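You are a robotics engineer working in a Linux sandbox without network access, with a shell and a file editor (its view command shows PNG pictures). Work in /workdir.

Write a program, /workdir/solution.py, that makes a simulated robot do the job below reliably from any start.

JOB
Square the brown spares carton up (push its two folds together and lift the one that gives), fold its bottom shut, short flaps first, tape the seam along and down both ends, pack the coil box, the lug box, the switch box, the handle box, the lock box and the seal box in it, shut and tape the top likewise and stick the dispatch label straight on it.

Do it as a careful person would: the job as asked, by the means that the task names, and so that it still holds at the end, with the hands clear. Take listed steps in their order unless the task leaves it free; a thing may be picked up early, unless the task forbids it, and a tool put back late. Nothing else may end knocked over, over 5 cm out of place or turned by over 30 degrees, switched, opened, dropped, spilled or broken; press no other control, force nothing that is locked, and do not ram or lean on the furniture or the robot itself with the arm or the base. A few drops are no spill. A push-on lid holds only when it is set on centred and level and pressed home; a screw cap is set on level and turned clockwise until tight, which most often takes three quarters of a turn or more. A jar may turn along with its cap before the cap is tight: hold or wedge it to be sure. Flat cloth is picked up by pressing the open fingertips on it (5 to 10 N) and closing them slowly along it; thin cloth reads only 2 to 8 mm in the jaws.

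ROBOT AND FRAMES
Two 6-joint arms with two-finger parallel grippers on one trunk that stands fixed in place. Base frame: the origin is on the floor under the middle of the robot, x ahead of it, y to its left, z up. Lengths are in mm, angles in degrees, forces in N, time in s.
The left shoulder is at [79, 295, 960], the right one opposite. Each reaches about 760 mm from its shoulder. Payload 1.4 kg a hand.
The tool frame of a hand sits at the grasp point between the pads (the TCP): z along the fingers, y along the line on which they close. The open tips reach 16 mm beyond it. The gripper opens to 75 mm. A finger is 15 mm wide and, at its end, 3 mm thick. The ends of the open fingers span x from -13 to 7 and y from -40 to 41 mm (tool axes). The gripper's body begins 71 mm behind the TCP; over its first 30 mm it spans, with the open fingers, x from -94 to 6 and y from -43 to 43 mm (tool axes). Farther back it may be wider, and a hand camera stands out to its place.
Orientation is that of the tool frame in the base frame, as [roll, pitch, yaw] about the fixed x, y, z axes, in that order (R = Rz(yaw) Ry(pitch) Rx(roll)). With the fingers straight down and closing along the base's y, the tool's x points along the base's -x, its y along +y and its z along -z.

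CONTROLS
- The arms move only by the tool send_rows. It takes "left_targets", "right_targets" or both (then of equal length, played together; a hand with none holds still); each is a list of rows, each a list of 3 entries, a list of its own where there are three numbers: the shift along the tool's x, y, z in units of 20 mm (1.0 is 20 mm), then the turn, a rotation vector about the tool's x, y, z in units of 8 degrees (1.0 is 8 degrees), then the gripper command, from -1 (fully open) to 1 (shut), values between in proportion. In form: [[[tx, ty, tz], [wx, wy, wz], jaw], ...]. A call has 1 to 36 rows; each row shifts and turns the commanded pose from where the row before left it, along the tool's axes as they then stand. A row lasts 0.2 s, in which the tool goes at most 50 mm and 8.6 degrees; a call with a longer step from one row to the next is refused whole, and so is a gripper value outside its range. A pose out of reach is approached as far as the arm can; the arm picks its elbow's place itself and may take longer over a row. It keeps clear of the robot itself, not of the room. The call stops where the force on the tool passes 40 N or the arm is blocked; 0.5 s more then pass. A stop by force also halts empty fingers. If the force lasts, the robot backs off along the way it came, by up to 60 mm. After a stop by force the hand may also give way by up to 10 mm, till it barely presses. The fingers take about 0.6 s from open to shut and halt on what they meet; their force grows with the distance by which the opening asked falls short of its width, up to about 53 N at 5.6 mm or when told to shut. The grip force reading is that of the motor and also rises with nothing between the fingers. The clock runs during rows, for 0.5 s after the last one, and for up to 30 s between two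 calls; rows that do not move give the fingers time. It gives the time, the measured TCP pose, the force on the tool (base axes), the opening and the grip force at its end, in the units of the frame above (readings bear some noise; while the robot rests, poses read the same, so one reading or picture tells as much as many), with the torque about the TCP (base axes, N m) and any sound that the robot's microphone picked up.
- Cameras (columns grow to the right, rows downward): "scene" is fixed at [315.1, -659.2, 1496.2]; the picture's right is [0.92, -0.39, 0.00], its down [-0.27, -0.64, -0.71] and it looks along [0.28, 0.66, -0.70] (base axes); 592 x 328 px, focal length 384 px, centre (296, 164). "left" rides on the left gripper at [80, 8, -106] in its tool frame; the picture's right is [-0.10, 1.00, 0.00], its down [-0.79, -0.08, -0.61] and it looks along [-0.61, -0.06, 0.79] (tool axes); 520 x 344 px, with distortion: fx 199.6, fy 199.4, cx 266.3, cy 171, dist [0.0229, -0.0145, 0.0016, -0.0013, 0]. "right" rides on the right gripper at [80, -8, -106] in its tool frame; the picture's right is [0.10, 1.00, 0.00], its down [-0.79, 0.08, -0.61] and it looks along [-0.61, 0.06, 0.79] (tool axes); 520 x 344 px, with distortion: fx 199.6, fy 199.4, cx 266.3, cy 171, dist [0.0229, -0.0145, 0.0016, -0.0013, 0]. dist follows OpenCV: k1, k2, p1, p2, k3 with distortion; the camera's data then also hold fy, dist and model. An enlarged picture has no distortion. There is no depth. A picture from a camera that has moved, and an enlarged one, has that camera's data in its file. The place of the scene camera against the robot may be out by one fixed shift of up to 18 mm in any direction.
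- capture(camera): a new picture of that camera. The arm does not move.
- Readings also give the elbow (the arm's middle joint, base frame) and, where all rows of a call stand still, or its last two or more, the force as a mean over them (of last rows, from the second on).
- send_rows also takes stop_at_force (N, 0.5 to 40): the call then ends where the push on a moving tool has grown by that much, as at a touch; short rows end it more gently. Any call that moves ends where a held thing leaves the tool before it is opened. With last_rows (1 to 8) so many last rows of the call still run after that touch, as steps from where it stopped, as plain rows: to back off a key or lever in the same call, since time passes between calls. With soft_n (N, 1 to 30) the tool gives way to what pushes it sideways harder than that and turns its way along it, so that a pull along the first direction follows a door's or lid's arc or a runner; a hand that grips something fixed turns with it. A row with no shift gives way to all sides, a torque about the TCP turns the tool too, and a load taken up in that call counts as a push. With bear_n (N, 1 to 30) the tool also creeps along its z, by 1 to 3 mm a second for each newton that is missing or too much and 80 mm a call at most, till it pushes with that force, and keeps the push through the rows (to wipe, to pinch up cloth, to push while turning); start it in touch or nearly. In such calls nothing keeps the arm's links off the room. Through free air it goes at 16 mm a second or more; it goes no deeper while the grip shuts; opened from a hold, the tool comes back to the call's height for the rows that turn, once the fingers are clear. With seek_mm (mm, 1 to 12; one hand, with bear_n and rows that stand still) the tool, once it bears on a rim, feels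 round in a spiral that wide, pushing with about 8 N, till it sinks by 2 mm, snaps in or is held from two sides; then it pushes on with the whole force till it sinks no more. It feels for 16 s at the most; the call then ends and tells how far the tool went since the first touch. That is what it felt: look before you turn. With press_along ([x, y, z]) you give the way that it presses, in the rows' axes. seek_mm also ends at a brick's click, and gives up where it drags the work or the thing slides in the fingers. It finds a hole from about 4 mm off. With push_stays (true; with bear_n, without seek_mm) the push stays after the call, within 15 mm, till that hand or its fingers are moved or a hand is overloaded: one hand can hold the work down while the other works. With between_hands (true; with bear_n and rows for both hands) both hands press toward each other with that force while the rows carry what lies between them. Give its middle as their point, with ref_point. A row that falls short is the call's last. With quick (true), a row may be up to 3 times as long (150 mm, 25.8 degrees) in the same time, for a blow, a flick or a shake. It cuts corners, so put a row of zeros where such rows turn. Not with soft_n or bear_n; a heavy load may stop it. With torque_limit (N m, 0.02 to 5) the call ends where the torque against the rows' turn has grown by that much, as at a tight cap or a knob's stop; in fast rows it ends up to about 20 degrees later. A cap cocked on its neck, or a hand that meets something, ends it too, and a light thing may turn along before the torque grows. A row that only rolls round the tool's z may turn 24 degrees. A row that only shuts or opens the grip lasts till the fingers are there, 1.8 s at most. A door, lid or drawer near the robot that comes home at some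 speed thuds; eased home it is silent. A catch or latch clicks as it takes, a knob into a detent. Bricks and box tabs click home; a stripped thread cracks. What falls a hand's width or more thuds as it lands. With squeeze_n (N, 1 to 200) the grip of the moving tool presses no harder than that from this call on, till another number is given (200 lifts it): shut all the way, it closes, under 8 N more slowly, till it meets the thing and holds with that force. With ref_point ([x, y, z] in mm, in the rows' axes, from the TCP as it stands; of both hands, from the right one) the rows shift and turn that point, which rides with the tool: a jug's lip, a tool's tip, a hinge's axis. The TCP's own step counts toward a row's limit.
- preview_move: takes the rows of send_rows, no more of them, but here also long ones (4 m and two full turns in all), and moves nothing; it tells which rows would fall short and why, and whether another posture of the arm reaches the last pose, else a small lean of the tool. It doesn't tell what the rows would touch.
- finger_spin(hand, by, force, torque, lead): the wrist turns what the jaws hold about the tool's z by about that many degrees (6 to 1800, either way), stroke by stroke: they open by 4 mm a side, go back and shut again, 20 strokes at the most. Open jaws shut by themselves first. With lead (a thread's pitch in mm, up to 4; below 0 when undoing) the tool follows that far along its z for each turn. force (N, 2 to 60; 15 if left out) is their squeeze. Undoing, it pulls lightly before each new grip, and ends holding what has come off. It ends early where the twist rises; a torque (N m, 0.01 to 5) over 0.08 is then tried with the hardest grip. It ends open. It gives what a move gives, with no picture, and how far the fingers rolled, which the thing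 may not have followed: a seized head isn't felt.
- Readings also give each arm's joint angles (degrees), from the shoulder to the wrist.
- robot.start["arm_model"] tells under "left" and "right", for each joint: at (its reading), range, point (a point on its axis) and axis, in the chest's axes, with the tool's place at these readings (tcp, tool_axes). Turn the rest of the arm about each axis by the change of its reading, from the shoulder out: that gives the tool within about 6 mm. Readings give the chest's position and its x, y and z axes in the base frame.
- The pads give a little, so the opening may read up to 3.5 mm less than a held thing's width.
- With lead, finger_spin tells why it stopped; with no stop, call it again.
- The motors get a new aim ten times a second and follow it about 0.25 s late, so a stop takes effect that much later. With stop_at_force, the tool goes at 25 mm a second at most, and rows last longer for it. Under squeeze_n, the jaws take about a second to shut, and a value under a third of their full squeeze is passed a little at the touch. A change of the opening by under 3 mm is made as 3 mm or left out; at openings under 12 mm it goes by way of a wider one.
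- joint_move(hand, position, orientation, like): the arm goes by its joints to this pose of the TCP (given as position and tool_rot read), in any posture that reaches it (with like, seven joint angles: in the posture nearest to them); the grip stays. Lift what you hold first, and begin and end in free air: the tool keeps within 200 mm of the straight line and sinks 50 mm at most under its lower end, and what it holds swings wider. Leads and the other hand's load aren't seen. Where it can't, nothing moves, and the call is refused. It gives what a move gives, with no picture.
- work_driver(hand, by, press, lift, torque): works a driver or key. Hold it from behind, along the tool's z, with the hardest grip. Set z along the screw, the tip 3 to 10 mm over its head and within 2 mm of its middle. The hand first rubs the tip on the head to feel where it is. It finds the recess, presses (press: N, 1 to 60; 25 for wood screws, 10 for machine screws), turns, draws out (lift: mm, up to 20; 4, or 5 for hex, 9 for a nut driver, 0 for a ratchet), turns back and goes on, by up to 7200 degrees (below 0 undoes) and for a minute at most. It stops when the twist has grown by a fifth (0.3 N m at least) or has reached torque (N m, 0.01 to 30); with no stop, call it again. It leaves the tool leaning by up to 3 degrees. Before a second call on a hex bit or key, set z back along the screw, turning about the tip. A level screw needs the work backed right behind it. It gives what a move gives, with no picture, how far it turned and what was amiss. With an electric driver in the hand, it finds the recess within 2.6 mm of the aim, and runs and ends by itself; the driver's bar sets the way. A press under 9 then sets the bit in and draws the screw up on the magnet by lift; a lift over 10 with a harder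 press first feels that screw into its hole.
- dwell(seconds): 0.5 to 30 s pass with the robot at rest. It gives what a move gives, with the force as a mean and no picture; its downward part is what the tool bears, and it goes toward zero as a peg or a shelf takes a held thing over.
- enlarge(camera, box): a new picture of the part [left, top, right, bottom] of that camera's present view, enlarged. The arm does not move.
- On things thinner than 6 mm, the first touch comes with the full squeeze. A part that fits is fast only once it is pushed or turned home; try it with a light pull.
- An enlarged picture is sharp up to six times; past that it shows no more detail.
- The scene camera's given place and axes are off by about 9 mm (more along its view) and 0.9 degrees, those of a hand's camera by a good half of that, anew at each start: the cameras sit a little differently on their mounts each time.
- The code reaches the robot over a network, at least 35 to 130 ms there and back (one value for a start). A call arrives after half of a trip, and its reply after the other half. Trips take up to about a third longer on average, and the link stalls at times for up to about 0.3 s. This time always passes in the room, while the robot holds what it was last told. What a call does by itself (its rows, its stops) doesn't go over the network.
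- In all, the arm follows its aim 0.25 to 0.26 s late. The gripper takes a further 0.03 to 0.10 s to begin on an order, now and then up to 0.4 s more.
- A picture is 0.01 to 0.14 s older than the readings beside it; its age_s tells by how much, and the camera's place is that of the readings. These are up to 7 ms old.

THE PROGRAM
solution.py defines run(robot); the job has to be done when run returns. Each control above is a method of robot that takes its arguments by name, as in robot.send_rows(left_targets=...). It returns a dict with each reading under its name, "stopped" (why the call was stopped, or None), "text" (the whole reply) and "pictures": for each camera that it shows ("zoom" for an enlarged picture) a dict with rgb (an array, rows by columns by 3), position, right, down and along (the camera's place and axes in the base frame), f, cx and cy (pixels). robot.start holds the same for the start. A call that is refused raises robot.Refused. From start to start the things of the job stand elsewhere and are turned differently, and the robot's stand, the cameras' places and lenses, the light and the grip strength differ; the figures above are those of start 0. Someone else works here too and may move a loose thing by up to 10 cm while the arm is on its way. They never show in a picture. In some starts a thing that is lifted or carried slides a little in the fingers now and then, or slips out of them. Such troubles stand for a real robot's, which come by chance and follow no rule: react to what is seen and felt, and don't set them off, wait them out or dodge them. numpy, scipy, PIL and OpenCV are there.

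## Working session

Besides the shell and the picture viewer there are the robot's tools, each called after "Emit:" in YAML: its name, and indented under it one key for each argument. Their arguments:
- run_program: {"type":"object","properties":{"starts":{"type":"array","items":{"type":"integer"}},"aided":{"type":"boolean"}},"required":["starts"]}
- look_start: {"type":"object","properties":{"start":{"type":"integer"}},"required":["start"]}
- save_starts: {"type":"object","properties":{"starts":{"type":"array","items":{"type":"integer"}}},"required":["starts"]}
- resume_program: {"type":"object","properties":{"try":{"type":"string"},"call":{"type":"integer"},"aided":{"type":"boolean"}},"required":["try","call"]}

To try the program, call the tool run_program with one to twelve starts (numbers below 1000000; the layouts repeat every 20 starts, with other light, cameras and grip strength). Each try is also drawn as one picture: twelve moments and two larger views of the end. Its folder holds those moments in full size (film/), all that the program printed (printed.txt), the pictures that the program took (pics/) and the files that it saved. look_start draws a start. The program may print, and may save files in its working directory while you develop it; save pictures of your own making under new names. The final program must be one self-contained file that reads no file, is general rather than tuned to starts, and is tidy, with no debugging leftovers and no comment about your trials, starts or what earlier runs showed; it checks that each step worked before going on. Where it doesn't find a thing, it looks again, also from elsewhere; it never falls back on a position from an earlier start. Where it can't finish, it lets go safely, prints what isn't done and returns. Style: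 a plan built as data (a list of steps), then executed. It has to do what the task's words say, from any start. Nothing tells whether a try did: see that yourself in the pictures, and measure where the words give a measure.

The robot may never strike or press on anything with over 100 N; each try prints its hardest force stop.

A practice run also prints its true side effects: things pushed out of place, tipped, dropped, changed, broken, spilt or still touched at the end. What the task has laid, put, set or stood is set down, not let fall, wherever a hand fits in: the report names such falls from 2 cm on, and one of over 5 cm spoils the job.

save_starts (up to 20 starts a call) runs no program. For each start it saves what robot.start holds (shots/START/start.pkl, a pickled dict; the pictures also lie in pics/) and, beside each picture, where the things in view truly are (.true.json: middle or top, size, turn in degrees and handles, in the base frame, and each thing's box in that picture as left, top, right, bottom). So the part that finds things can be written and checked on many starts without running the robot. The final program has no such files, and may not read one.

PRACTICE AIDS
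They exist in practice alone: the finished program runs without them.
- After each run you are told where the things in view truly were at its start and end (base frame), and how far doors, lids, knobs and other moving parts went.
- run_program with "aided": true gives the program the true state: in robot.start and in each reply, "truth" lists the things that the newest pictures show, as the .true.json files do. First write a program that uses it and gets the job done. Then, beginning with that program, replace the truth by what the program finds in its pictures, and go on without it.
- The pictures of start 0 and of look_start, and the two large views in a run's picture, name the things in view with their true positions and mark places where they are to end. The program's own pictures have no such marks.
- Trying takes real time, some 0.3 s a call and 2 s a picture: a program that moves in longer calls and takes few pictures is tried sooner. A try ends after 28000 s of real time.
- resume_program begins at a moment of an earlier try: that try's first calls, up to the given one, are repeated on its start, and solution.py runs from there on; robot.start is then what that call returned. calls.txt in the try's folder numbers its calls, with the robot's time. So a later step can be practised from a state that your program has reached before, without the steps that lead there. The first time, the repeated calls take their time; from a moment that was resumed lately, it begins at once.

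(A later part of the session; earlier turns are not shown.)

```bash
cd /workdir/dev; wc -l src/*.py; cat src/10_geometry.py src/20_arm.py
```

```text
  140 src/10_geometry.py
  322 src/20_arm.py
  159 src/25_things.py
  138 src/30_camera.py
  138 src/35_finding.py
  144 src/37_calibration.py
  177 src/40_job.py
  144 src/50_boxes.py
  292 src/60_carton.py
  228 src/70_taping.py
   29 src/90_plan.py
 1911 total
"""Erect a flat carton, pack six boxes in it, tape it shut and label it.

Lengths are in mm, angles in degrees, forces in N and torques in N m, in the base frame unless told otherwise.
The job is the list PLAN at the end of this file; run() works through it and checks every step.
"""
import itertools
from copy import copy
from dataclasses import dataclass, field, replace
from typing import Callable, NamedTuple

import cv2
import numpy as np
from scipy.spatial.transform import Rotation

X, Y, Z = np.eye(3)
ZERO = np.zeros(3)
TABLE = 740.0


class Trouble(Exception):
    """Something did not go as planned."""


# ---------------------------------------------------------------------------------------------------- geometry

def vec(*values):
    return np.array(values, float)


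def norm(v):
    return np.linalg.norm(v, axis=-1)


def unit(v):
    return v / norm(v)[..., None]


def dot(a, b):
    return np.sum(a * b, axis=-1)


def cos(angle):
    return np.cos(np.radians(angle))


def sin(angle):
    return np.sin(np.radians(angle))


def atan(y, x):
    return np.degrees(np.arctan2(y, x))


def wrap(angle, period=360):
    return (angle + period / 2) % period - period / 2


def spin(axis, angle):
    """Rotation matrices about a unit axis; the angle may be an array."""
    angle = np.asarray(angle, float)[..., None, None]
    return cos(angle) * np.eye(3) + sin(angle) * np.cross(np.eye(3), axis) + (1 - cos(angle)) * np.outer(axis, axis)


def from_rotvec(v):
    return Rotation.from_rotvec(v, degrees=True).as_matrix()


def to_rotvec(R):
    return Rotation.from_matrix(R).as_rotvec(degrees=True)


def fingers(heading=0.0, lean=0.0, roll=0.0):
    """Tool axes: the fingertips lean from straight down towards `heading`; at roll 0 the camera trails them."""
    return spin(Z, heading) @ spin(Y, -np.asarray(lean)) @ spin(Z, roll) @ np.diag([-1.0, 1.0, -1.0])


def grid(*axes):
    """Every combination of the given values, as one flat array for each of them."""
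    return [values.ravel() for values in np.meshgrid(*axes, indexing='ij')]


class Pose(NamedTuple):
    """A rigid frame, or an array of them. Called with local points, it gives their places."""
    p: np.ndarray = ZERO
    R: np.ndarray = np.eye(3)

    def __call__(self, points):
        return self.p + (self.R @ np.asarray(points, float)[..., None])[..., 0]

    def __matmul__(self, other):
        return Pose(self(other.p), self.R @ other.R)

    def inverse(self):
        return Pose(-self.p @ self.R, self.R.T)

    def local(self, points):
        return (points - self.p) @ self.R

    def shifted(self, shift):
        return Pose(self.p + shift, self.R)

    def towards(self, other, share):
        turn = from_rotvec(to_rotvec(self.R.T @ other.R) * share)
        return Pose(self.p + (other.p - self.p) * share, self.R @ turn)

    def distance(self, other):
        """How far another pose is: (length, angle)."""
        return vec(norm(other.p - self.p), norm(to_rotvec(self.R.T @ other.R)))


class Block(NamedTuple):
    """A cuboid: its middle frame and half its sizes."""
    pose: Pose
    half: np.ndarray

    @staticmethod
    def between(low, high, frame=Pose()):
        low, high = vec(*low), vec(*high)
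        return Block(frame @ Pose((low + high) / 2), abs(high - low) / 2)

    def corners(self):
        return self.pose(self.half * list(itertools.product((-1, 1), repeat=3)))

    def distance(self, points):
        over = abs(self.pose.local(points)) - self.half
        return norm(np.maximum(over, 0)) + np.minimum(over.max(axis=-1), 0)


def clearance(balls, blocks):
    """The least distance between sets of balls (x, y, z, radius) and some blocks."""
    gaps = [(block.distance(balls[..., :3]) - balls[..., 3]).min(axis=-1) for block in blocks]
    return np.min(gaps, axis=0)


def separation(balls, others):
    """The least distance between two sets of balls."""
    a, b = balls[..., :, None, :], others[..., None, :, :]
    return (norm(a[..., :3] - b[..., :3]) - a[..., 3] - b[..., 3]).min(axis=(-2, -1))


# -------------------------------------------------------------------------------------------------------- arms

JOINT_LOW = vec(-148, -88, 20, -88, -88, -118)
JOINT_HIGH = vec(148, 118, 175, 88, 88, 118)
JOINT_AXES = (Z, Y, Y, Y, -X, Z)
JOINT_SHIFTS = (ZERO, 20 * X, 264 * Z, vec(-60, 0, 245), 74 * Z, ZERO)
JOINT_GIVE = np.degrees(1 / vec(80, 80, 80, 10, 10, 10))    # degrees that a joint yields for each N m
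FLEX = 0.055    # how far the links bend besides, as a share of that
LINK_WEIGHTS = ((1, 132 * Z, 14.4), (2, vec(-30, 0, 122), 9.6), (3, 59 * Z, 4.6), (5, 67 * Z, 9.8))
WRIST_TO_TCP = vec(44, 0, 166.3)
TIP = vec(-3, 0, 16)    # the middle of the fingers' ends, in the tool frame
OPEN = 75.0

# Balls (x, y, z, radius) that cover the links, the gripper's body with its camera, and one finger.
LINK_BALLS = {0: [(0, 0, 20, 55)], 1: [(0, 0, 90, 38), (0, 0, 170, 38), (0, 0, 264, 55)],
              2: [(-55, 0, 20, 46), (-60, 0, 90, 35), (-60, 0, 140, 34), (-60, 0, 190, 35), (-60, 0, 245, 45)],
              3: [(0, 0, 74, 36), (-68, 0, 74, 41), (-38, 0, 34, 32)]}
HAND_BALLS = [(-44, 0, -125, 33), (-78, 0, -116, 18), (8, 0, -120, 10), (32, 0, -117, 10), (56, 0, -115, 11),
              (83, 0, -112, 22)] + [(x, y, -86, 19) for x in (-10, -44, -78) for y in (-27, 0, 27)]
FINGER_BALLS = [(2, 1, 11, 5), (-9, 1, 11, 5), (-2, 2, -4, 8), (-15, 2, -8, 8), (-4, 6, -24, 11), (-25, 5, -27, 10),
                (-7, 13, -48, 15), (-36, 10, -46, 13), (-7, 17, -64, 14), (-58, 12, -58, 13), (-82, 13, -65, 13)]
FINGER_ENDS, LINKS = 12, 12    # so many of an arm's first balls cover the ends of its fingers, and of its last its links


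def placed(frame, balls):
    """Local balls as they lie in a frame, or in each of an array of frames."""
    balls = np.asarray(balls, float)
    centres = frame.p[..., None, :] + balls[:, :3] @ np.swapaxes(frame.R, -1, -2)
    return np.concatenate([centres, np.broadcast_to(balls[:, 3:], centres.shape[:-1] + (1,))], axis=-1)


class Aim(NamedTuple):
    """Where a tool is truly to be, and the force and torque that it is to exert there."""
    pose: Pose
    force: np.ndarray = ZERO
    torque: np.ndarray = ZERO

    @staticmethod
    def at(point, R, force=ZERO, part=TIP):
        """The aim that brings a part of the tool, by default its tip, to a point and pushes with it."""
        lever = R @ part
        return Aim(Pose(point - lever, R), force, np.cross(lever, force) / 1000)

    @staticmethod
    def against(point, R, direction, force=0.0):
        """The aim that touches a point with the edge of the tip that leads in a direction, and pushes that way."""
        return Aim.at(point, R, force * direction, TIP + vec(9, 3, 0) * np.clip(direction @ R / 0.15, -1, 1))

    def relaxed(self):
        return Aim(self.pose)

    def shifted(self, shift):
        return self._replace(pose=self.pose.shifted(shift))

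    def towards(self, other, share):
        return Aim(self.pose.towards(other.pose, share), self.force + (other.force - self.force) * share,
                   self.torque + (other.torque - self.torque) * share)


class Load(NamedTuple):
    """What a hand carries: balls that cover it, its weight and its centre of mass, in the tool frame."""
    balls: tuple = ()
    weight: float = 0.0
    centre: np.ndarray = ZERO


class Arm:
    """Kinematics and state of one arm. Joint angles are the links' true ones unless they are called `motor`."""

    def __init__(self, name):
        self.name = name
        self.side = 1 if name == 'left' else -1
        self.base = vec(60, 300 * self.side, 960)
        self.offset = np.zeros(6)    # true less motor angles, found by the calibration
        self.flex = FLEX
        self.shift = ZERO            # true less given place of the base
        self.mount = Pose()          # the camera in the tool frame
        self.trim = np.zeros(6)      # added to the command to make up for friction
        self.load = Load()
        self.gap = OPEN
        self.aim = self.command = self.reading = None

    def frames(self, q):
        frame, frames = Pose(self.base + self.shift), []
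        for joint in range(6):
            frame = frame @ Pose(JOINT_SHIFTS[joint], spin(JOINT_AXES[joint], q[..., joint]))
            frames.append(frame)
        return frames

    def tool(self, q):
        return self.frames(q)[-1] @ Pose(WRIST_TO_TCP)

    def solve(self, pose):
        """Joint angles for a pose; out of reach, the elbow comes out beyond its range."""
        wrist = pose(-WRIST_TO_TCP) - self.base - self.shift
        yaw = atan(wrist[..., 1], wrist[..., 0])
        ahead, across = np.moveaxis(spin(Z, yaw)[..., :2], -1, 0)
        x, z = pose.R[..., 0], pose.R[..., 2]
        pitch = wrap(atan(dot(z, ahead), z[..., 2]) - 150) + 150
        out, up = dot(wrist, ahead) - 20 - 74 * sin(pitch), wrist[..., 2] - 74 * cos(pitch)
        fore = norm(JOINT_SHIFTS[3])
        bend = np.degrees(np.arccos(np.clip((out ** 2 + up ** 2 - 264 ** 2 - fore ** 2) / (2 * 264 * fore), -1, 1)))
        shoulder = atan(out, up) - atan(fore * sin(bend), 264 + fore * cos(bend))
        elbow = bend + atan(60, 245)
        level = ahead * cos(pitch)[..., None] - Z * sin(pitch)[..., None]
        return np.stack([yaw, shoulder, elbow, pitch - shoulder - elbow,
                         np.degrees(np.arcsin(np.clip(dot(z, across), -1, 1))),
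                         atan(dot(x, np.cross(z, level)), dot(x, level))], axis=-1)

    @staticmethod
    def margin(q):
        """How far the joints are from the ends of their ranges."""
        return np.minimum(q - JOINT_LOW, JOINT_HIGH - q).min(axis=-1)

    def balls(self, q, gap=None, load=None):
        """Balls that cover the arm, its hand and its load."""
        gap = self.gap if gap is None else gap
        frames = self.frames(q)
        hand = [(x, side * (y + gap / 2), z, r) for x, y, z, r in FINGER_BALLS for side in (-1, 1)]
        hand += HAND_BALLS + list((load or self.load).balls)
        links = [placed(frames[link], balls) for link, balls in LINK_BALLS.items()]
        return np.concatenate([placed(frames[-1] @ Pose(WRIST_TO_TCP), hand)] + links, axis=-2)

    @staticmethod
    def elbow_room(balls):
        """How far the hand and its load are from the same arm's shoulder and upper arm."""
        return separation(balls[..., :-LINKS, :], balls[..., -LINKS:4 - LINKS, :])

    def efforts(self, q, force=ZERO, torque=ZERO):
        """The joint torques that bear the arm itself, and those that bear its load and exert a wrench."""
        frames = self.frames(q)
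        tool = frames[-1] @ Pose(WRIST_TO_TCP)
        axes = np.array([frame.R @ axis for frame, axis in zip(frames, JOINT_AXES)])
        origins = np.array([frame.p for frame in frames])

        def torques(point, push):
            return dot(axes, np.cross(point - origins, push)) / 1000

        own = sum(torques(frames[link](centre), weight * Z) * (np.arange(6) <= link)
                  for link, centre, weight in LINK_WEIGHTS)
        return own, torques(tool.p, force) + axes @ torque + torques(tool(self.load.centre), self.load.weight * Z)

    def true_joints(self, motor, force=ZERO, torque=ZERO):
        return motor + self.offset - self.flex * JOINT_GIVE * sum(self.efforts(motor, force, torque))

    def command_for(self, aim):
        """The pose to command so that the soft joints come to rest at an aim."""
        q = self.solve(aim.pose)
        own, extra = self.efforts(q, aim.force, aim.torque)
        motor = q - self.offset + JOINT_GIVE * (self.flex * (own + extra) + extra) + self.trim
        if self.margin(q) < -1:
            raise Trouble(f'a place is out of reach of the {self.name} hand')
        return self.tool(np.clip(motor, JOINT_LOW, JOINT_HIGH)).shifted(-self.shift)

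    @property
    def motor(self):
        return self.solve(self.reading.shifted(self.shift))

    @property
    def q(self):
        return self.true_joints(self.motor, self.aim.force, self.aim.torque)

    @property
    def pose(self):
        return self.tool(self.q)

    def is_at(self, aim):
        return (self.aim.pose.distance(aim.pose) < 1).all()


# ------------------------------------------------------------------------------------------------------ motion

ROW_LIMIT = vec(48, 8.3)    # length and angle of one row
ROWS_PER_CALL = 36


class Rig:
    """Moves the two arms."""

    def __init__(self, robot):
        self.robot = robot
        self.left, self.right = self.arms = Arm('left'), Arm('right')
        self.reply = None
        self.sounds = []
        self.note(robot.start)
        for arm in self.arms:
            self.resume(arm)

    def note(self, reply):
        self.reply = reply
        if reply.get('heard'):
            self.sounds.append(str(reply['heard']))
        for arm in self.arms:
            turn = Rotation.from_euler('xyz', reply[f'{arm.name}_tool_rot'], degrees=True)
            arm.reading = Pose(vec(*reply[f'{arm.name}_position']), turn.as_matrix())

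    @staticmethod
    def resume(arm):
        """Take up from where the arm is, as the robot does after a stop."""
        arm.command, arm.trim = arm.reading, np.zeros(6)
        arm.aim = Aim(arm.tool(arm.true_joints(arm.motor)))

    def opening(self, arm):
        return self.reply[f'{arm.name}_finger_gap']

    def send(self, commands, **options):
        """Play equally long lists of commanded poses, one list for each arm that moves."""
        for first in range(0, max(map(len, commands.values())), ROWS_PER_CALL):
            targets = {}
            for arm, poses in commands.items():
                rows = targets[f'{arm.name}_targets'] = []
                for pose in poses[first:first + ROWS_PER_CALL]:
                    step, arm.command = arm.command.inverse() @ pose, pose
                    rows.append([(step.p / 20).tolist(), (to_rotvec(step.R) / 8).tolist(), 1 - 2 * arm.gap / OPEN])
            self.note(self.robot.send_rows(**targets, **options))
            fault = self.reply['stopped'] or next((key for key in self.reply if 'out of reach' in key), None)
            if fault:
                for arm in commands:
                    self.resume(arm)
                raise Trouble(fault)

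    def move(self, paths, speed=30, **options):
        """Take each arm straight through its list of aims, in step with the other, at `speed` mm a row."""
        pace = vec(speed, min(speed / 3, 8))
        commands = {arm: [arm.command] for arm in paths}
        stations = {arm: [arm.aim] + list(path) for arm, path in paths.items()}
        for leg in range(max(map(len, paths.values()))):
            ends = {arm: (aims[min(leg, len(aims) - 1)], aims[min(leg + 1, len(aims) - 1)])
                    for arm, aims in stations.items()}
            rows = max(max(arm.command_for(a).distance(arm.command_for(b)) / pace) for arm, (a, b) in ends.items())
            for share in np.linspace(0, 1, int(rows) + 2)[1:]:
                poses = {arm: arm.command_for(a.towards(b, share)) for arm, (a, b) in ends.items()}
                self.append_rows(commands, poses)
        for arm, aims in stations.items():
            arm.aim = aims[-1]
        self.send({arm: poses[1:] for arm, poses in commands.items()}, **options)

    @staticmethod
    def append_rows(commands, poses):
        """Extend the commands to the given poses in as many rows as the row limit calls for."""
        rows = int(max((commands[arm][-1].distance(pose) / ROW_LIMIT).max() for arm, pose in poses.items())) + 1
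        for arm, pose in poses.items():
            last = commands[arm][-1]
            commands[arm] += [last.towards(pose, row / rows) for row in range(1, rows + 1)]

    def track(self, paths, speed, part=TIP, free=np.eye(3)):
        """Move in contact, making up at each aim for the last one's error in the directions that are free."""
        shifts = dict.fromkeys(paths, ZERO)
        for aims in zip(*paths.values()):
            self.move({arm: [aim.shifted(shifts[arm])] for arm, aim in zip(paths, aims)}, speed)
            for arm, aim in zip(paths, aims):
                shifts[arm] = np.clip(shifts[arm] + 0.7 * free @ (aim.pose(part) - arm.pose(part)), -20, 20)

    def settle(self, *arms):
        """In free air, make up for what friction has left between the hands and their aims."""
        for _ in range(3):
            off = [arm for arm in arms if (arm.pose.distance(arm.aim.pose) > (1.5, 1.0)).any()]
            if not off:
                return
            for arm in off:
                arm.trim = np.clip(arm.trim + 0.8 * (arm.solve(arm.aim.pose) - arm.q), -2, 2)
            self.move({arm: [arm.aim] for arm in off})

    def grip(self, arm, gap, squeeze=200):
        """Open or shut the jaws; gives the opening that they reach."""
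        arm.gap = float(gap)
        self.send({arm: [arm.command] * 3}, squeeze_n=squeeze)
        return self.opening(arm)

    def wait(self, seconds):
        self.note(self.robot.dwell(seconds=seconds))

    def other(self, arm):
        return self.right if arm is self.left else self.left

    def route(self, arm, goal, blocks):
        """Joint angles that lead to a goal clear of the blocks and of the other arm."""
        start, other = arm.solve(arm.aim.pose), self.other(arm).balls(self.other(arm).q)

        def room(q):
            balls = arm.balls(q)
            return np.min([clearance(balls, blocks), separation(balls, other) - 25, arm.elbow_room(balls)], axis=0)

        def sampled(corners):
            return np.concatenate([np.linspace(a, b, int(abs(b - a).max() / 3) + 2)[1:]
                                   for a, b in zip(corners, corners[1:])])

        def raised(q, share):
            return q + share * (vec(q[0], -25, 95, 60, 0, q[5]) - q)

        shares = sorted(itertools.product((0, 0.2, 0.45, 0.7, 1), repeat=2), key=sum)
        detours = [[raised(start, a), raised(goal, b)] for a, b in shares]
        scatter = np.random.default_rng(0).normal(0, 25, (60, 6))
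        detours += [[np.clip(raised((start + goal) / 2, 0.5) + d, JOINT_LOW + 5, JOINT_HIGH - 5)] for d in scatter]
        at_start, at_goal = room(start), room(goal)
        for wanted in (30, 12, 3):
            for detour in detours:
                path = sampled([start, *detour, goal])
                near_ends = np.minimum(at_start + 0.5 * abs(path - start).max(axis=1),
                                       at_goal + 0.5 * abs(path - goal).max(axis=1))
                if (room(path) >= np.minimum(wanted, near_ends - 4)).all():
                    return path
        raise Trouble(f'no free way for the {arm.name} arm')

    def swing(self, arm, goal, blocks, speed=45):
        """Go through free air to a pose or to joint angles."""
        goal = arm.solve(goal) if isinstance(goal, Pose) else goal
        if arm.margin(goal) < -1:
            raise Trouble(f'a place is out of reach of the {arm.name} hand')
        if abs(goal - arm.solve(arm.aim.pose)).max() < 0.1:
            return
        arm.trim = np.zeros(6)
        commands = {arm: [arm.command]}
        poses = [arm.command_for(Aim(arm.tool(q))) for q in self.route(arm, goal, blocks)]
        for pose, following in zip(poses, poses[1:]):
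            if (commands[arm][-1].distance(following) > ROW_LIMIT * speed / 48).any():
                self.append_rows(commands, {arm: pose})
        self.append_rows(commands, {arm: poses[-1]})
        arm.aim = Aim(arm.tool(goal))
        self.send({arm: commands[arm][1:] + poses[-1:]})
```

```bash
cd /workdir/dev; cat src/25_things.py src/30_camera.py src/35_finding.py
```

```text
# ------------------------------------------------------------------------------------------------------ things

LENGTH, WIDTH, BOARD, FLAP, SLOT = 220.0, 150.0, 3.5, 76.0, 2.5    # the carton; length and width are inner ones
LONG_HINGE, SHORT_HINGE = 50.5, 47.0                              # from the carton's middle to the flaps' creases
WALLS = ('front', 'right', 'back', 'left')
BOXES = {'coil': ('yellow', (52, 70, 38)), 'lug': ('green', (46, 66, 34)), 'switch': ('blue', (40, 58, 30)),
         'handle': ('red', (36, 74, 28)), 'lock': ('orange', (42, 50, 26)), 'seal': ('purple', (34, 48, 24))}
LABEL_SIZE = vec(76, 114, 1)
FEEDER_SIZE = vec(120, 118, 75)
ROLL_RADIUS, ROLLER_RADIUS, TAPE_WIDTH = 53.0, 12.0, 48.0
ROLLER = vec(104, -60, 0)    # in the tape gun's frame, whose origin is the middle of the roll


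@dataclass(frozen=True)
class Thing:
    """Something that stands on the table."""
    x: float = 0.0
    y: float = 0.0
    yaw: float = 0.0

    @property
    def foot(self):
        return Pose(vec(self.x, self.y, TABLE), spin(Z, self.yaw))

    def blocks(self):
        raise NotImplementedError

    def solids(self):
        """Convex sets of points that together give its silhouette."""
        return [block.corners() for block in self.blocks()]

    def room(self, blocks):
        """How far its corners and its middle are from some blocks."""
        points = np.concatenate(self.solids() + [[self.foot.p]])
        return min(block.distance(points).min() for block in blocks)

    def moved_to(self, x, y, yaw):
        return replace(self, x=x, y=y, yaw=yaw)

    def is_near(self, other, length, angle):
        return bool((self.foot.distance(other.foot) < (length, angle)).all())


@dataclass(frozen=True)
class Cuboid(Thing):
    size: tuple = ()
    raised: float = 0.0

    @property
    def middle(self):
        return self.foot.shifted((self.raised + self.size[2] / 2) * Z)

    def blocks(self):
        return [Block(self.middle, vec(*self.size) / 2)]


@dataclass(frozen=True)
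class Card(Thing):
    """The instruction card, by the middle of its lower edge."""

    def blocks(self):
        return [Block.between((0, -210, 0), (6, 210, 328), self.foot @ Pose(R=spin(Y, 36)))]


@dataclass(frozen=True)
class Gun(Thing):
    """The tape gun lying on its side: x from the handle towards the roller."""

    @property
    def middle(self):
        return self.foot.shifted(29 * Z)

    @staticmethod
    def parts(frame):
        """The handle, the head and the roll."""
        spans = [((-191, -41, -14), (-63, -13, 14)), ((50, -72, -29), (116, -25, 29)),
                 ((-53, -34, -29), (53, 34, 29)), ((-34, -53, -29), (34, 53, 29))]
        return [Block.between(low, high, frame) for low, high in spans]

    @staticmethod
    def outline(frame):
        turn, z = grid(np.arange(0, 360, 15), (-TAPE_WIDTH / 2, TAPE_WIDTH / 2))
        return [frame(np.column_stack([ROLL_RADIUS * cos(turn), ROLL_RADIUS * sin(turn), z])), Gun.parts(frame)[0].corners()]

    def blocks(self):
        return self.parts(self.middle)

    def solids(self):
        return self.outline(self.middle)


@dataclass(frozen=True)
class Carton(Thing):
    """The carton, by its middle. Its x runs along the long walls and its z towards the end that is worked on.

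    That end faces up, or the robot while the carton lies on its front wall. Its flaps' angles go by their
    walls' names, from 0 (in line with the wall) to 90 (shut); `lower` is the angle of the other end's flaps.
    """
    corner: float = 2.0    # the angle between front and left wall
    lying: bool = True
    lower: float = 0.0
    front: float = 0.0
    right: float = 0.0
    back: float = 0.0
    left: float = 0.0

    @property
    def middle(self):
        if self.lying:
            return self.foot @ Pose((BOARD + WIDTH / 2 * sin(self.corner)) * Z, spin(X, 90))
        return self.foot.shifted((LONG_HINGE + max(FLAP * cos(self.lower), BOARD / 2)) * Z)

    @property
    def lid(self):
        """The middle of the outer face that the shut long flaps make."""
        return self.middle @ Pose((LONG_HINGE + BOARD / 2) * Z)

    def bent(self, corner):
        """The lying carton with its walls at another angle and its front wall where it was."""
        x, y, _ = self.foot(WIDTH / 2 * (cos(corner) - cos(self.corner)) * X)
        return replace(self, x=x, y=y, corner=corner)

    def wall(self, name):
        """A wall's frame in the carton's (y inward), half its length and half its height."""
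        side = WIDTH * vec(cos(self.corner), sin(self.corner), 0)
        flip = spin(Z, 180 * (name in ('back', 'left')))
        if name in ('front', 'back'):
            return Pose(flip @ -side / 2, flip) @ Pose(-BOARD / 2 * Y), LENGTH / 2, LONG_HINGE
        return Pose(flip @ X * LENGTH / 2, flip @ spin(Z, self.corner)) @ Pose(-BOARD / 2 * Y), WIDTH / 2, SHORT_HINGE

    def flap(self, name, angle):
        """An upper flap's frame: on its crease, y inward and z along the flap."""
        frame, _, hinge = self.wall(name)
        return self.middle @ frame @ Pose(hinge * Z, spin(X, -angle))

    def blocks(self, middle=None):
        middle, blocks = middle or self.middle, []
        for name in WALLS:
            frame, half, hinge = self.wall(name)
            frame = middle @ frame
            blocks.append(Block(frame, vec(half, BOARD / 2, hinge)))
            for height, angle in ((hinge, getattr(self, name)), (-hinge, 180 - self.lower)):
                flap = frame @ Pose(height * Z, spin(X, -angle)) @ Pose(FLAP / 2 * Z)
                blocks.append(Block(flap, vec(half - SLOT, BOARD / 2, FLAP / 2)))
        return blocks


def flat_outline():
    """The outer edges of a flat carton's upper face, anticlockwise, in the frame of its foot."""
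    end, fold = (LENGTH + WIDTH) / 2, (WIDTH - LENGTH) / 2
    short, long = SHORT_HINGE + FLAP, LONG_HINGE + FLAP
    half = [((end, 0), (end, SHORT_HINGE)), ((end - SLOT, LONG_HINGE), (end - SLOT, long)),
            ((end - SLOT, long), (fold + SLOT, long)), ((fold - SLOT, short), (SLOT - end, short)),
            ((SLOT - end, short), (SLOT - end, LONG_HINGE)), ((-end, SHORT_HINGE), (-end, 0))]
    edges = np.concatenate([half, np.array(half)[:, ::-1] * (1, -1)])
    height = 2 * BOARD + (np.minimum(edges[..., :1], fold) + end) * sin(Carton.corner)
    return np.concatenate([edges, height], axis=-1)


# ----------------------------------------------------------------------------------------------------- cameras

TABLE_COLOUR = vec(1.225, 1, 0.818)
# Ranges of hue and saturation after the white balance, and of brightness as a share of the table's.
COLOURS = {'table': ((12, 31), (0.24, 0.42), (0.3, 1.6)), 'carton': ((31, 44), (0.37, 0.66), (0.25, 9)),
           'red': ((-15, 14), (0.42, 1), (0.3, 9)), 'orange': ((17, 36), (0.56, 1), (0.3, 9)),
           'yellow': ((42, 66), (0.42, 1), (0.4, 9)), 'green': ((110, 165), (0.25, 1), (0.25, 9)),
           'blue': ((200, 235), (0.3, 1), (0.35, 9)), 'purple': ((258, 310), (0.22, 1), (0.3, 9)),
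           'tape': ((17, 35), (0.46, 1), (0.3, 9)),
           'pale': ((-45, 315), (0, 0.22), (0.95, 9)), 'dark': ((-45, 315), (0, 0.24), (0, 0.8))}


def camera_pose(picture):
    """A picture's camera as the robot gives it: x to the right, y downward, z along the view."""
    left, _, right = np.linalg.svd(np.column_stack([picture['right'], picture['down'], picture['along']]))
    return Pose(vec(*picture['position']), left @ right)


class View:
    """An undistorted picture with the true pose of its camera and the postures of the arms at that moment."""

    def __init__(self, picture, arm, motors):
        self.arm, self.motors = arm, motors
        self.told = self.pose = camera_pose(picture)
        self.focal = vec(picture['f'], picture.get('fy', picture['f']))
        self.centre = vec(picture['cx'], picture['cy']) - 0.5
        self.rgb = np.ascontiguousarray(picture['rgb'], np.uint8)
        self.shape = self.rgb.shape[:2]
        if picture.get('dist') is not None:
            lens = np.array([[self.focal[0], 0, self.centre[0]], [0, self.focal[1], self.centre[1]], [0, 0, 1]])
            maps = cv2.initUndistortRectifyMap(lens, vec(*picture['dist']), None, lens, self.shape[::-1], cv2.CV_32F)
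            self.rgb = cv2.remap(self.rgb, *maps, cv2.INTER_CUBIC, borderMode=cv2.BORDER_REPLICATE)
        self.gaps = {each: each.gap for each in motors}
        self.free = self.hsv = None

    def project(self, points):
        local = self.pose.local(points)
        return local[..., :2] / np.maximum(local[..., 2:], 5) * self.focal + self.centre

    def rays(self, pixels):
        """Unit directions through pixels, in the camera's axes."""
        flat = (pixels - self.centre) / self.focal
        return unit(np.concatenate([flat, np.ones_like(flat[..., :1])], axis=-1))

    def at_height(self, pixels, z):
        rays = self.rays(pixels) @ self.pose.R.T
        return self.pose.p + rays * (z - self.pose.p[2]) / np.minimum(rays[..., 2:], -1e-3)

    def sample(self, image, points):
        """The values of an image at the places where a two-dimensional array of points shows; 0 outside it."""
        pixels = np.clip(self.project(points), -9, 9999).astype(np.float32)
        return cv2.remap(image.astype(np.float32), pixels, None, cv2.INTER_LINEAR)

    def mask_arms(self):
        """Work out which pixels no arm can be hiding."""
        hidden = np.zeros(self.shape, np.uint8)
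        turns = np.arange(0, 360, 30)[:, None]
        for arm, motor in self.motors.items():
            for *centre, radius in arm.balls(arm.true_joints(motor), self.gaps[arm]):
                radius += 4 if arm is self.arm else 10
                if self.pose.local(vec(*centre))[2] > radius:
                    sight = unit(centre - self.pose.p)
                    across = unit(np.cross(sight, self.pose.R[:, 0]))
                    rim = centre + radius * (cos(turns) * across + sin(turns) * np.cross(sight, across))
                    cv2.fillConvexPoly(hidden, self.project(rim).round().astype(np.int32), 1)
        self.free = hidden == 0

    def table_pixels(self):
        """The colours of pixels that show the bare table."""
        points = np.stack(grid(np.arange(300, 800, 8), np.arange(-800, 500, 8), [TABLE]), axis=-1)[None]
        colours = self.sample(self.rgb, points)[self.sample(self.free, points) > 0.99] + 1
        return colours[norm(np.log(colours / colours[:, 1:2] / TABLE_COLOUR)) < 0.13]

    def balance(self, gains):
        """Take the camera's colour cast and exposure out of the picture."""
        table = self.table_pixels()
        level = np.median(table[:, 0]) if len(table) > 60 else 0.9 * np.median(self.rgb.max(axis=2)[self.free])
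        self.hsv = cv2.cvtColor(cv2.GaussianBlur(np.float32(self.rgb * gains / level), (0, 0), 0.6), cv2.COLOR_RGB2HSV)
        self.hsv[..., 0] = (self.hsv[..., 0] + 45) % 360 - 45

    def mask(self, colours):
        """1 where a pixel has one of the named colours and no arm hides it."""
        masks = [cv2.inRange(self.hsv, *np.float32(COLOURS[colour]).T.copy()) for colour in colours.split()]
        return np.float32(np.any(masks, axis=0) & self.free)


class Cameras:
    """Takes pictures and keeps what is known about the cameras."""

    def __init__(self, rig):
        self.rig = rig
        self.scene_error = Pose()
        self.gains = {}
        pictures = rig.robot.start['pictures']
        self.lenses = {arm: View(pictures[arm.name if arm else 'scene'], arm, {}) for arm in (None, *rig.arms)}
        for arm in rig.arms:
            arm.mount = arm.reading.inverse() @ self.lenses[arm].told

    def pose(self, arm):
        return arm.pose @ arm.mount if arm else self.lenses[None].told @ self.scene_error

    def take(self, arm=None, box=None):
        """A picture from a hand's camera or else from the scene's, enlarged if a box is given."""
        camera, robot = arm.name if arm else 'scene', self.rig.robot
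        if box is None:
            picture = robot.capture(camera=camera)['pictures'][camera]
        else:
            picture = robot.enlarge(camera=camera, box=[float(edge) for edge in box])['pictures']['zoom']
        view = View(picture, arm, {each: each.motor for each in self.rig.arms})
        view.pose = self.pose(arm)
        view.mask_arms()
        view.balance(self.gains.get(arm, 1))
        return view

    def close_up(self, arm, block):
        """A picture enlarged around a block; None if that camera does not face it."""
        lens = self.lenses[arm]
        lens.pose, size = self.pose(arm), vec(*lens.shape[::-1])
        if (abs(lens.project(block.pose.p) / size - 0.5) > 0.52).any():
            return None
        pixels = np.clip(lens.project(block.corners()), 0, size)
        half = size / 2 * np.clip((np.ptp(pixels, axis=0) / size).max(), 0.2, 1)
        if half[0] > 0.45 * size[0]:
            return self.take(arm)
        middle = np.clip((pixels.min(axis=0) + pixels.max(axis=0)) / 2, half, size - half)
        return self.take(arm, (*middle - half, *middle + half))

    def find_casts(self, views):
        """Set each camera's white balance by the table's colour."""
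        for arm in {view.arm for view in views}:
            table = np.concatenate([view.table_pixels() for view in views if view.arm is arm])
            if len(table) < 200:
                raise Trouble('the table is not in view')
            self.gains[arm] = TABLE_COLOUR / np.median(table / table[:, 1:2], axis=0)
        for view in views:
            view.balance(self.gains[view.arm])


# ----------------------------------------------------------------------------------------------- finding things

CELL = 4.0
MAP_X, MAP_Y = np.meshgrid(np.arange(150, 1000, CELL), np.arange(-1100, 750, CELL), indexing='ij')


def colour_map(views, colours, height=0.0):
    """For each cell of a level map, the share of the views that see it in one of the named colours."""
    points = np.stack([MAP_X, MAP_Y, np.full_like(MAP_X, TABLE + height)], axis=-1)
    seen = sum(view.sample(view.free, points) for view in views)
    return sum(view.sample(view.mask(colours), points) for view in views) / (seen + 0.5)


def smoothed(chart, size):
    return cv2.GaussianBlur(np.float32(chart), (0, 0), size / CELL)


def peak(chart):
    """The place and the value of a map's highest cell."""
    cell = chart.argmax()
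    return MAP_X.flat[cell], MAP_Y.flat[cell], chart.flat[cell]


def silhouette(view, solids):
    """Convex solids drawn in a view: the mask, and the part of the picture that it covers."""
    outlines = [view.project(solid) for solid in solids if (view.pose.local(solid)[:, 2] > 5).all()]
    every = np.concatenate(outlines or [np.zeros((1, 2))])
    low = np.clip(every.min(axis=0).astype(int), 0, np.array(view.shape[::-1]) - 1)
    high = np.clip(every.max(axis=0).astype(int) + 2, low + 1, view.shape[::-1])
    mask = np.zeros((high - low)[::-1], np.uint8)
    for outline in outlines:
        cv2.fillConvexPoly(mask, cv2.convexHull(np.int32((outline - low) * 16)), 1, cv2.LINE_8, 4)
    return mask, (slice(low[1], high[1]), slice(low[0], high[0]))


class Evidence:
    """Pictures in which each pixel speaks for a thing (its own colours) or against it."""

    def __init__(self, views, own, against):
        self.images = [(view, view.mask(own) - view.mask(against) * (1 - view.mask(own))) for view in views]

    def covered(self, thing):
        solids = thing.solids()
        for view, image in self.images:
            mask, part = silhouette(view, solids)
            yield image[part][mask > 0]

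    def score(self, thing):
        return sum(values.sum() for values in self.covered(thing))

    def support(self, thing):
        """The share of the telling pixels in a thing's silhouette that speak for it."""
        values = np.concatenate(list(self.covered(thing)))
        return (values > 0).sum() / ((values != 0).sum() + 20)

    def fit(self, guesses, rounds=5, **steps):
        """Take the best guess and change the named fields, in ever finer steps, until its silhouette fits."""
        thing = max(guesses, key=self.score)
        best = self.score(thing)
        for scale in 0.5 ** np.arange(rounds):
            for _ in range(8):
                before = best
                for (name, step), sign in itertools.product(steps.items(), (1, -1)):
                    trial = replace(thing, **{name: getattr(thing, name) + sign * scale * step})
                    score = self.score(trial)
                    if score > best:
                        thing, best = trial, score
                if best == before:
                    break
        return thing


def find_table(views):
    """The x of the table's near edge and the y of its left and right ends."""
    top = colour_map(views, 'table carton') > 0.45
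    rows = np.flatnonzero(top.sum(axis=1) * CELL > 500)
    if not len(rows):
        raise Trouble('the table is not in view')
    columns = np.flatnonzero(top[rows[0]:rows[0] + 70].sum(axis=0) * CELL > 60)
    return MAP_X[rows[0], 0] - CELL / 2, MAP_Y[0, columns[-1]], MAP_Y[0, columns[0]]


def find_flat_carton(views):
    x, y, _ = peak(smoothed(colour_map(views, 'carton', 10), 70))
    evidence = Evidence(views, 'carton', 'table pale')
    carton = evidence.fit([Carton(x, y, yaw) for yaw in range(-170, 0, 10)], x=12, y=12, yaw=4)
    if evidence.support(carton) < 0.8:
        raise Trouble('the flat carton is not in view')
    return carton


def find_card(views, edge):
    pale = colour_map(views, 'pale', 10) * (MAP_X > edge + 300)
    foot = pale * np.roll(colour_map(views, 'table carton', 10), 6, axis=0)
    x, y, _ = peak(cv2.blur(np.float32(foot), (int(420 / CELL), 3)))
    return Evidence(views, 'pale', 'table').fit([Card(x - 15, y)], rounds=3, x=8, y=8)


def find_gun(views):
    ring, core = colour_map(views, 'tape', 53), colour_map(views, 'blue', 53)
    x, y, _ = peak(smoothed(core, 16) * smoothed(ring, 36) * smoothed(ring + core, 30) ** 2)
    evidence = Evidence(views, 'tape blue', 'table')
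    gun = evidence.fit([Gun(x, y, yaw) for yaw in range(-180, 180, 6)], x=6, y=6, yaw=3)
    if evidence.support(gun) < 0.8:
        raise Trouble('the tape gun is not in view')
    return gun


def find_feeder(views, edge):
    """The label feeder and the label that it holds out."""
    top = FEEDER_SIZE[2]
    region = (MAP_X > edge + 200) & (MAP_X < edge + 520)
    chart = smoothed(colour_map(views, 'pale', top), 25) * smoothed(colour_map(views, 'green', top), 35)
    x, y, _ = peak(chart * smoothed(colour_map(views, 'dark', top / 2), 35) * region)
    guesses = [Cuboid(x, y, yaw, tuple(LABEL_SIZE), top - 0.5) for yaw in range(-150, -20, 10)]
    evidence = Evidence(views, 'pale green', 'dark table')
    label = evidence.fit(guesses, x=8, y=8, yaw=4)
    if evidence.support(label) < 0.7:
        raise Trouble('the label is not in view')
    guess = Cuboid(*label.foot(26 * Y)[:2], label.yaw, tuple(FEEDER_SIZE))
    return Evidence(views, 'dark', 'table').fit([guess], rounds=3, x=3, y=3), label


def find_box(views, name, region):
    """A box that lies in a region of the map, on whichever side; None if none is seen."""
    colour, size = BOXES[name]
    x, y, strength = peak(smoothed(colour_map(views, colour, size[2] / 2) * region, 14))
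    if strength < 0.08:
        return None
    evidence = Evidence(views, colour + ' pale', 'table carton')
    fits = []
    for order in ((0, 1, 2), (2, 1, 0), (2, 0, 1)):
        guesses = [Cuboid(x, y, yaw, tuple(size[axis] for axis in order)) for yaw in range(-90, 90, 45)]
        fits += [evidence.fit([guess], rounds=2, x=6, y=6, yaw=14) for guess in guesses]
    box = evidence.fit(fits, rounds=3, x=2, y=2, yaw=4)
    return box if evidence.support(box) > 0.6 else None
```

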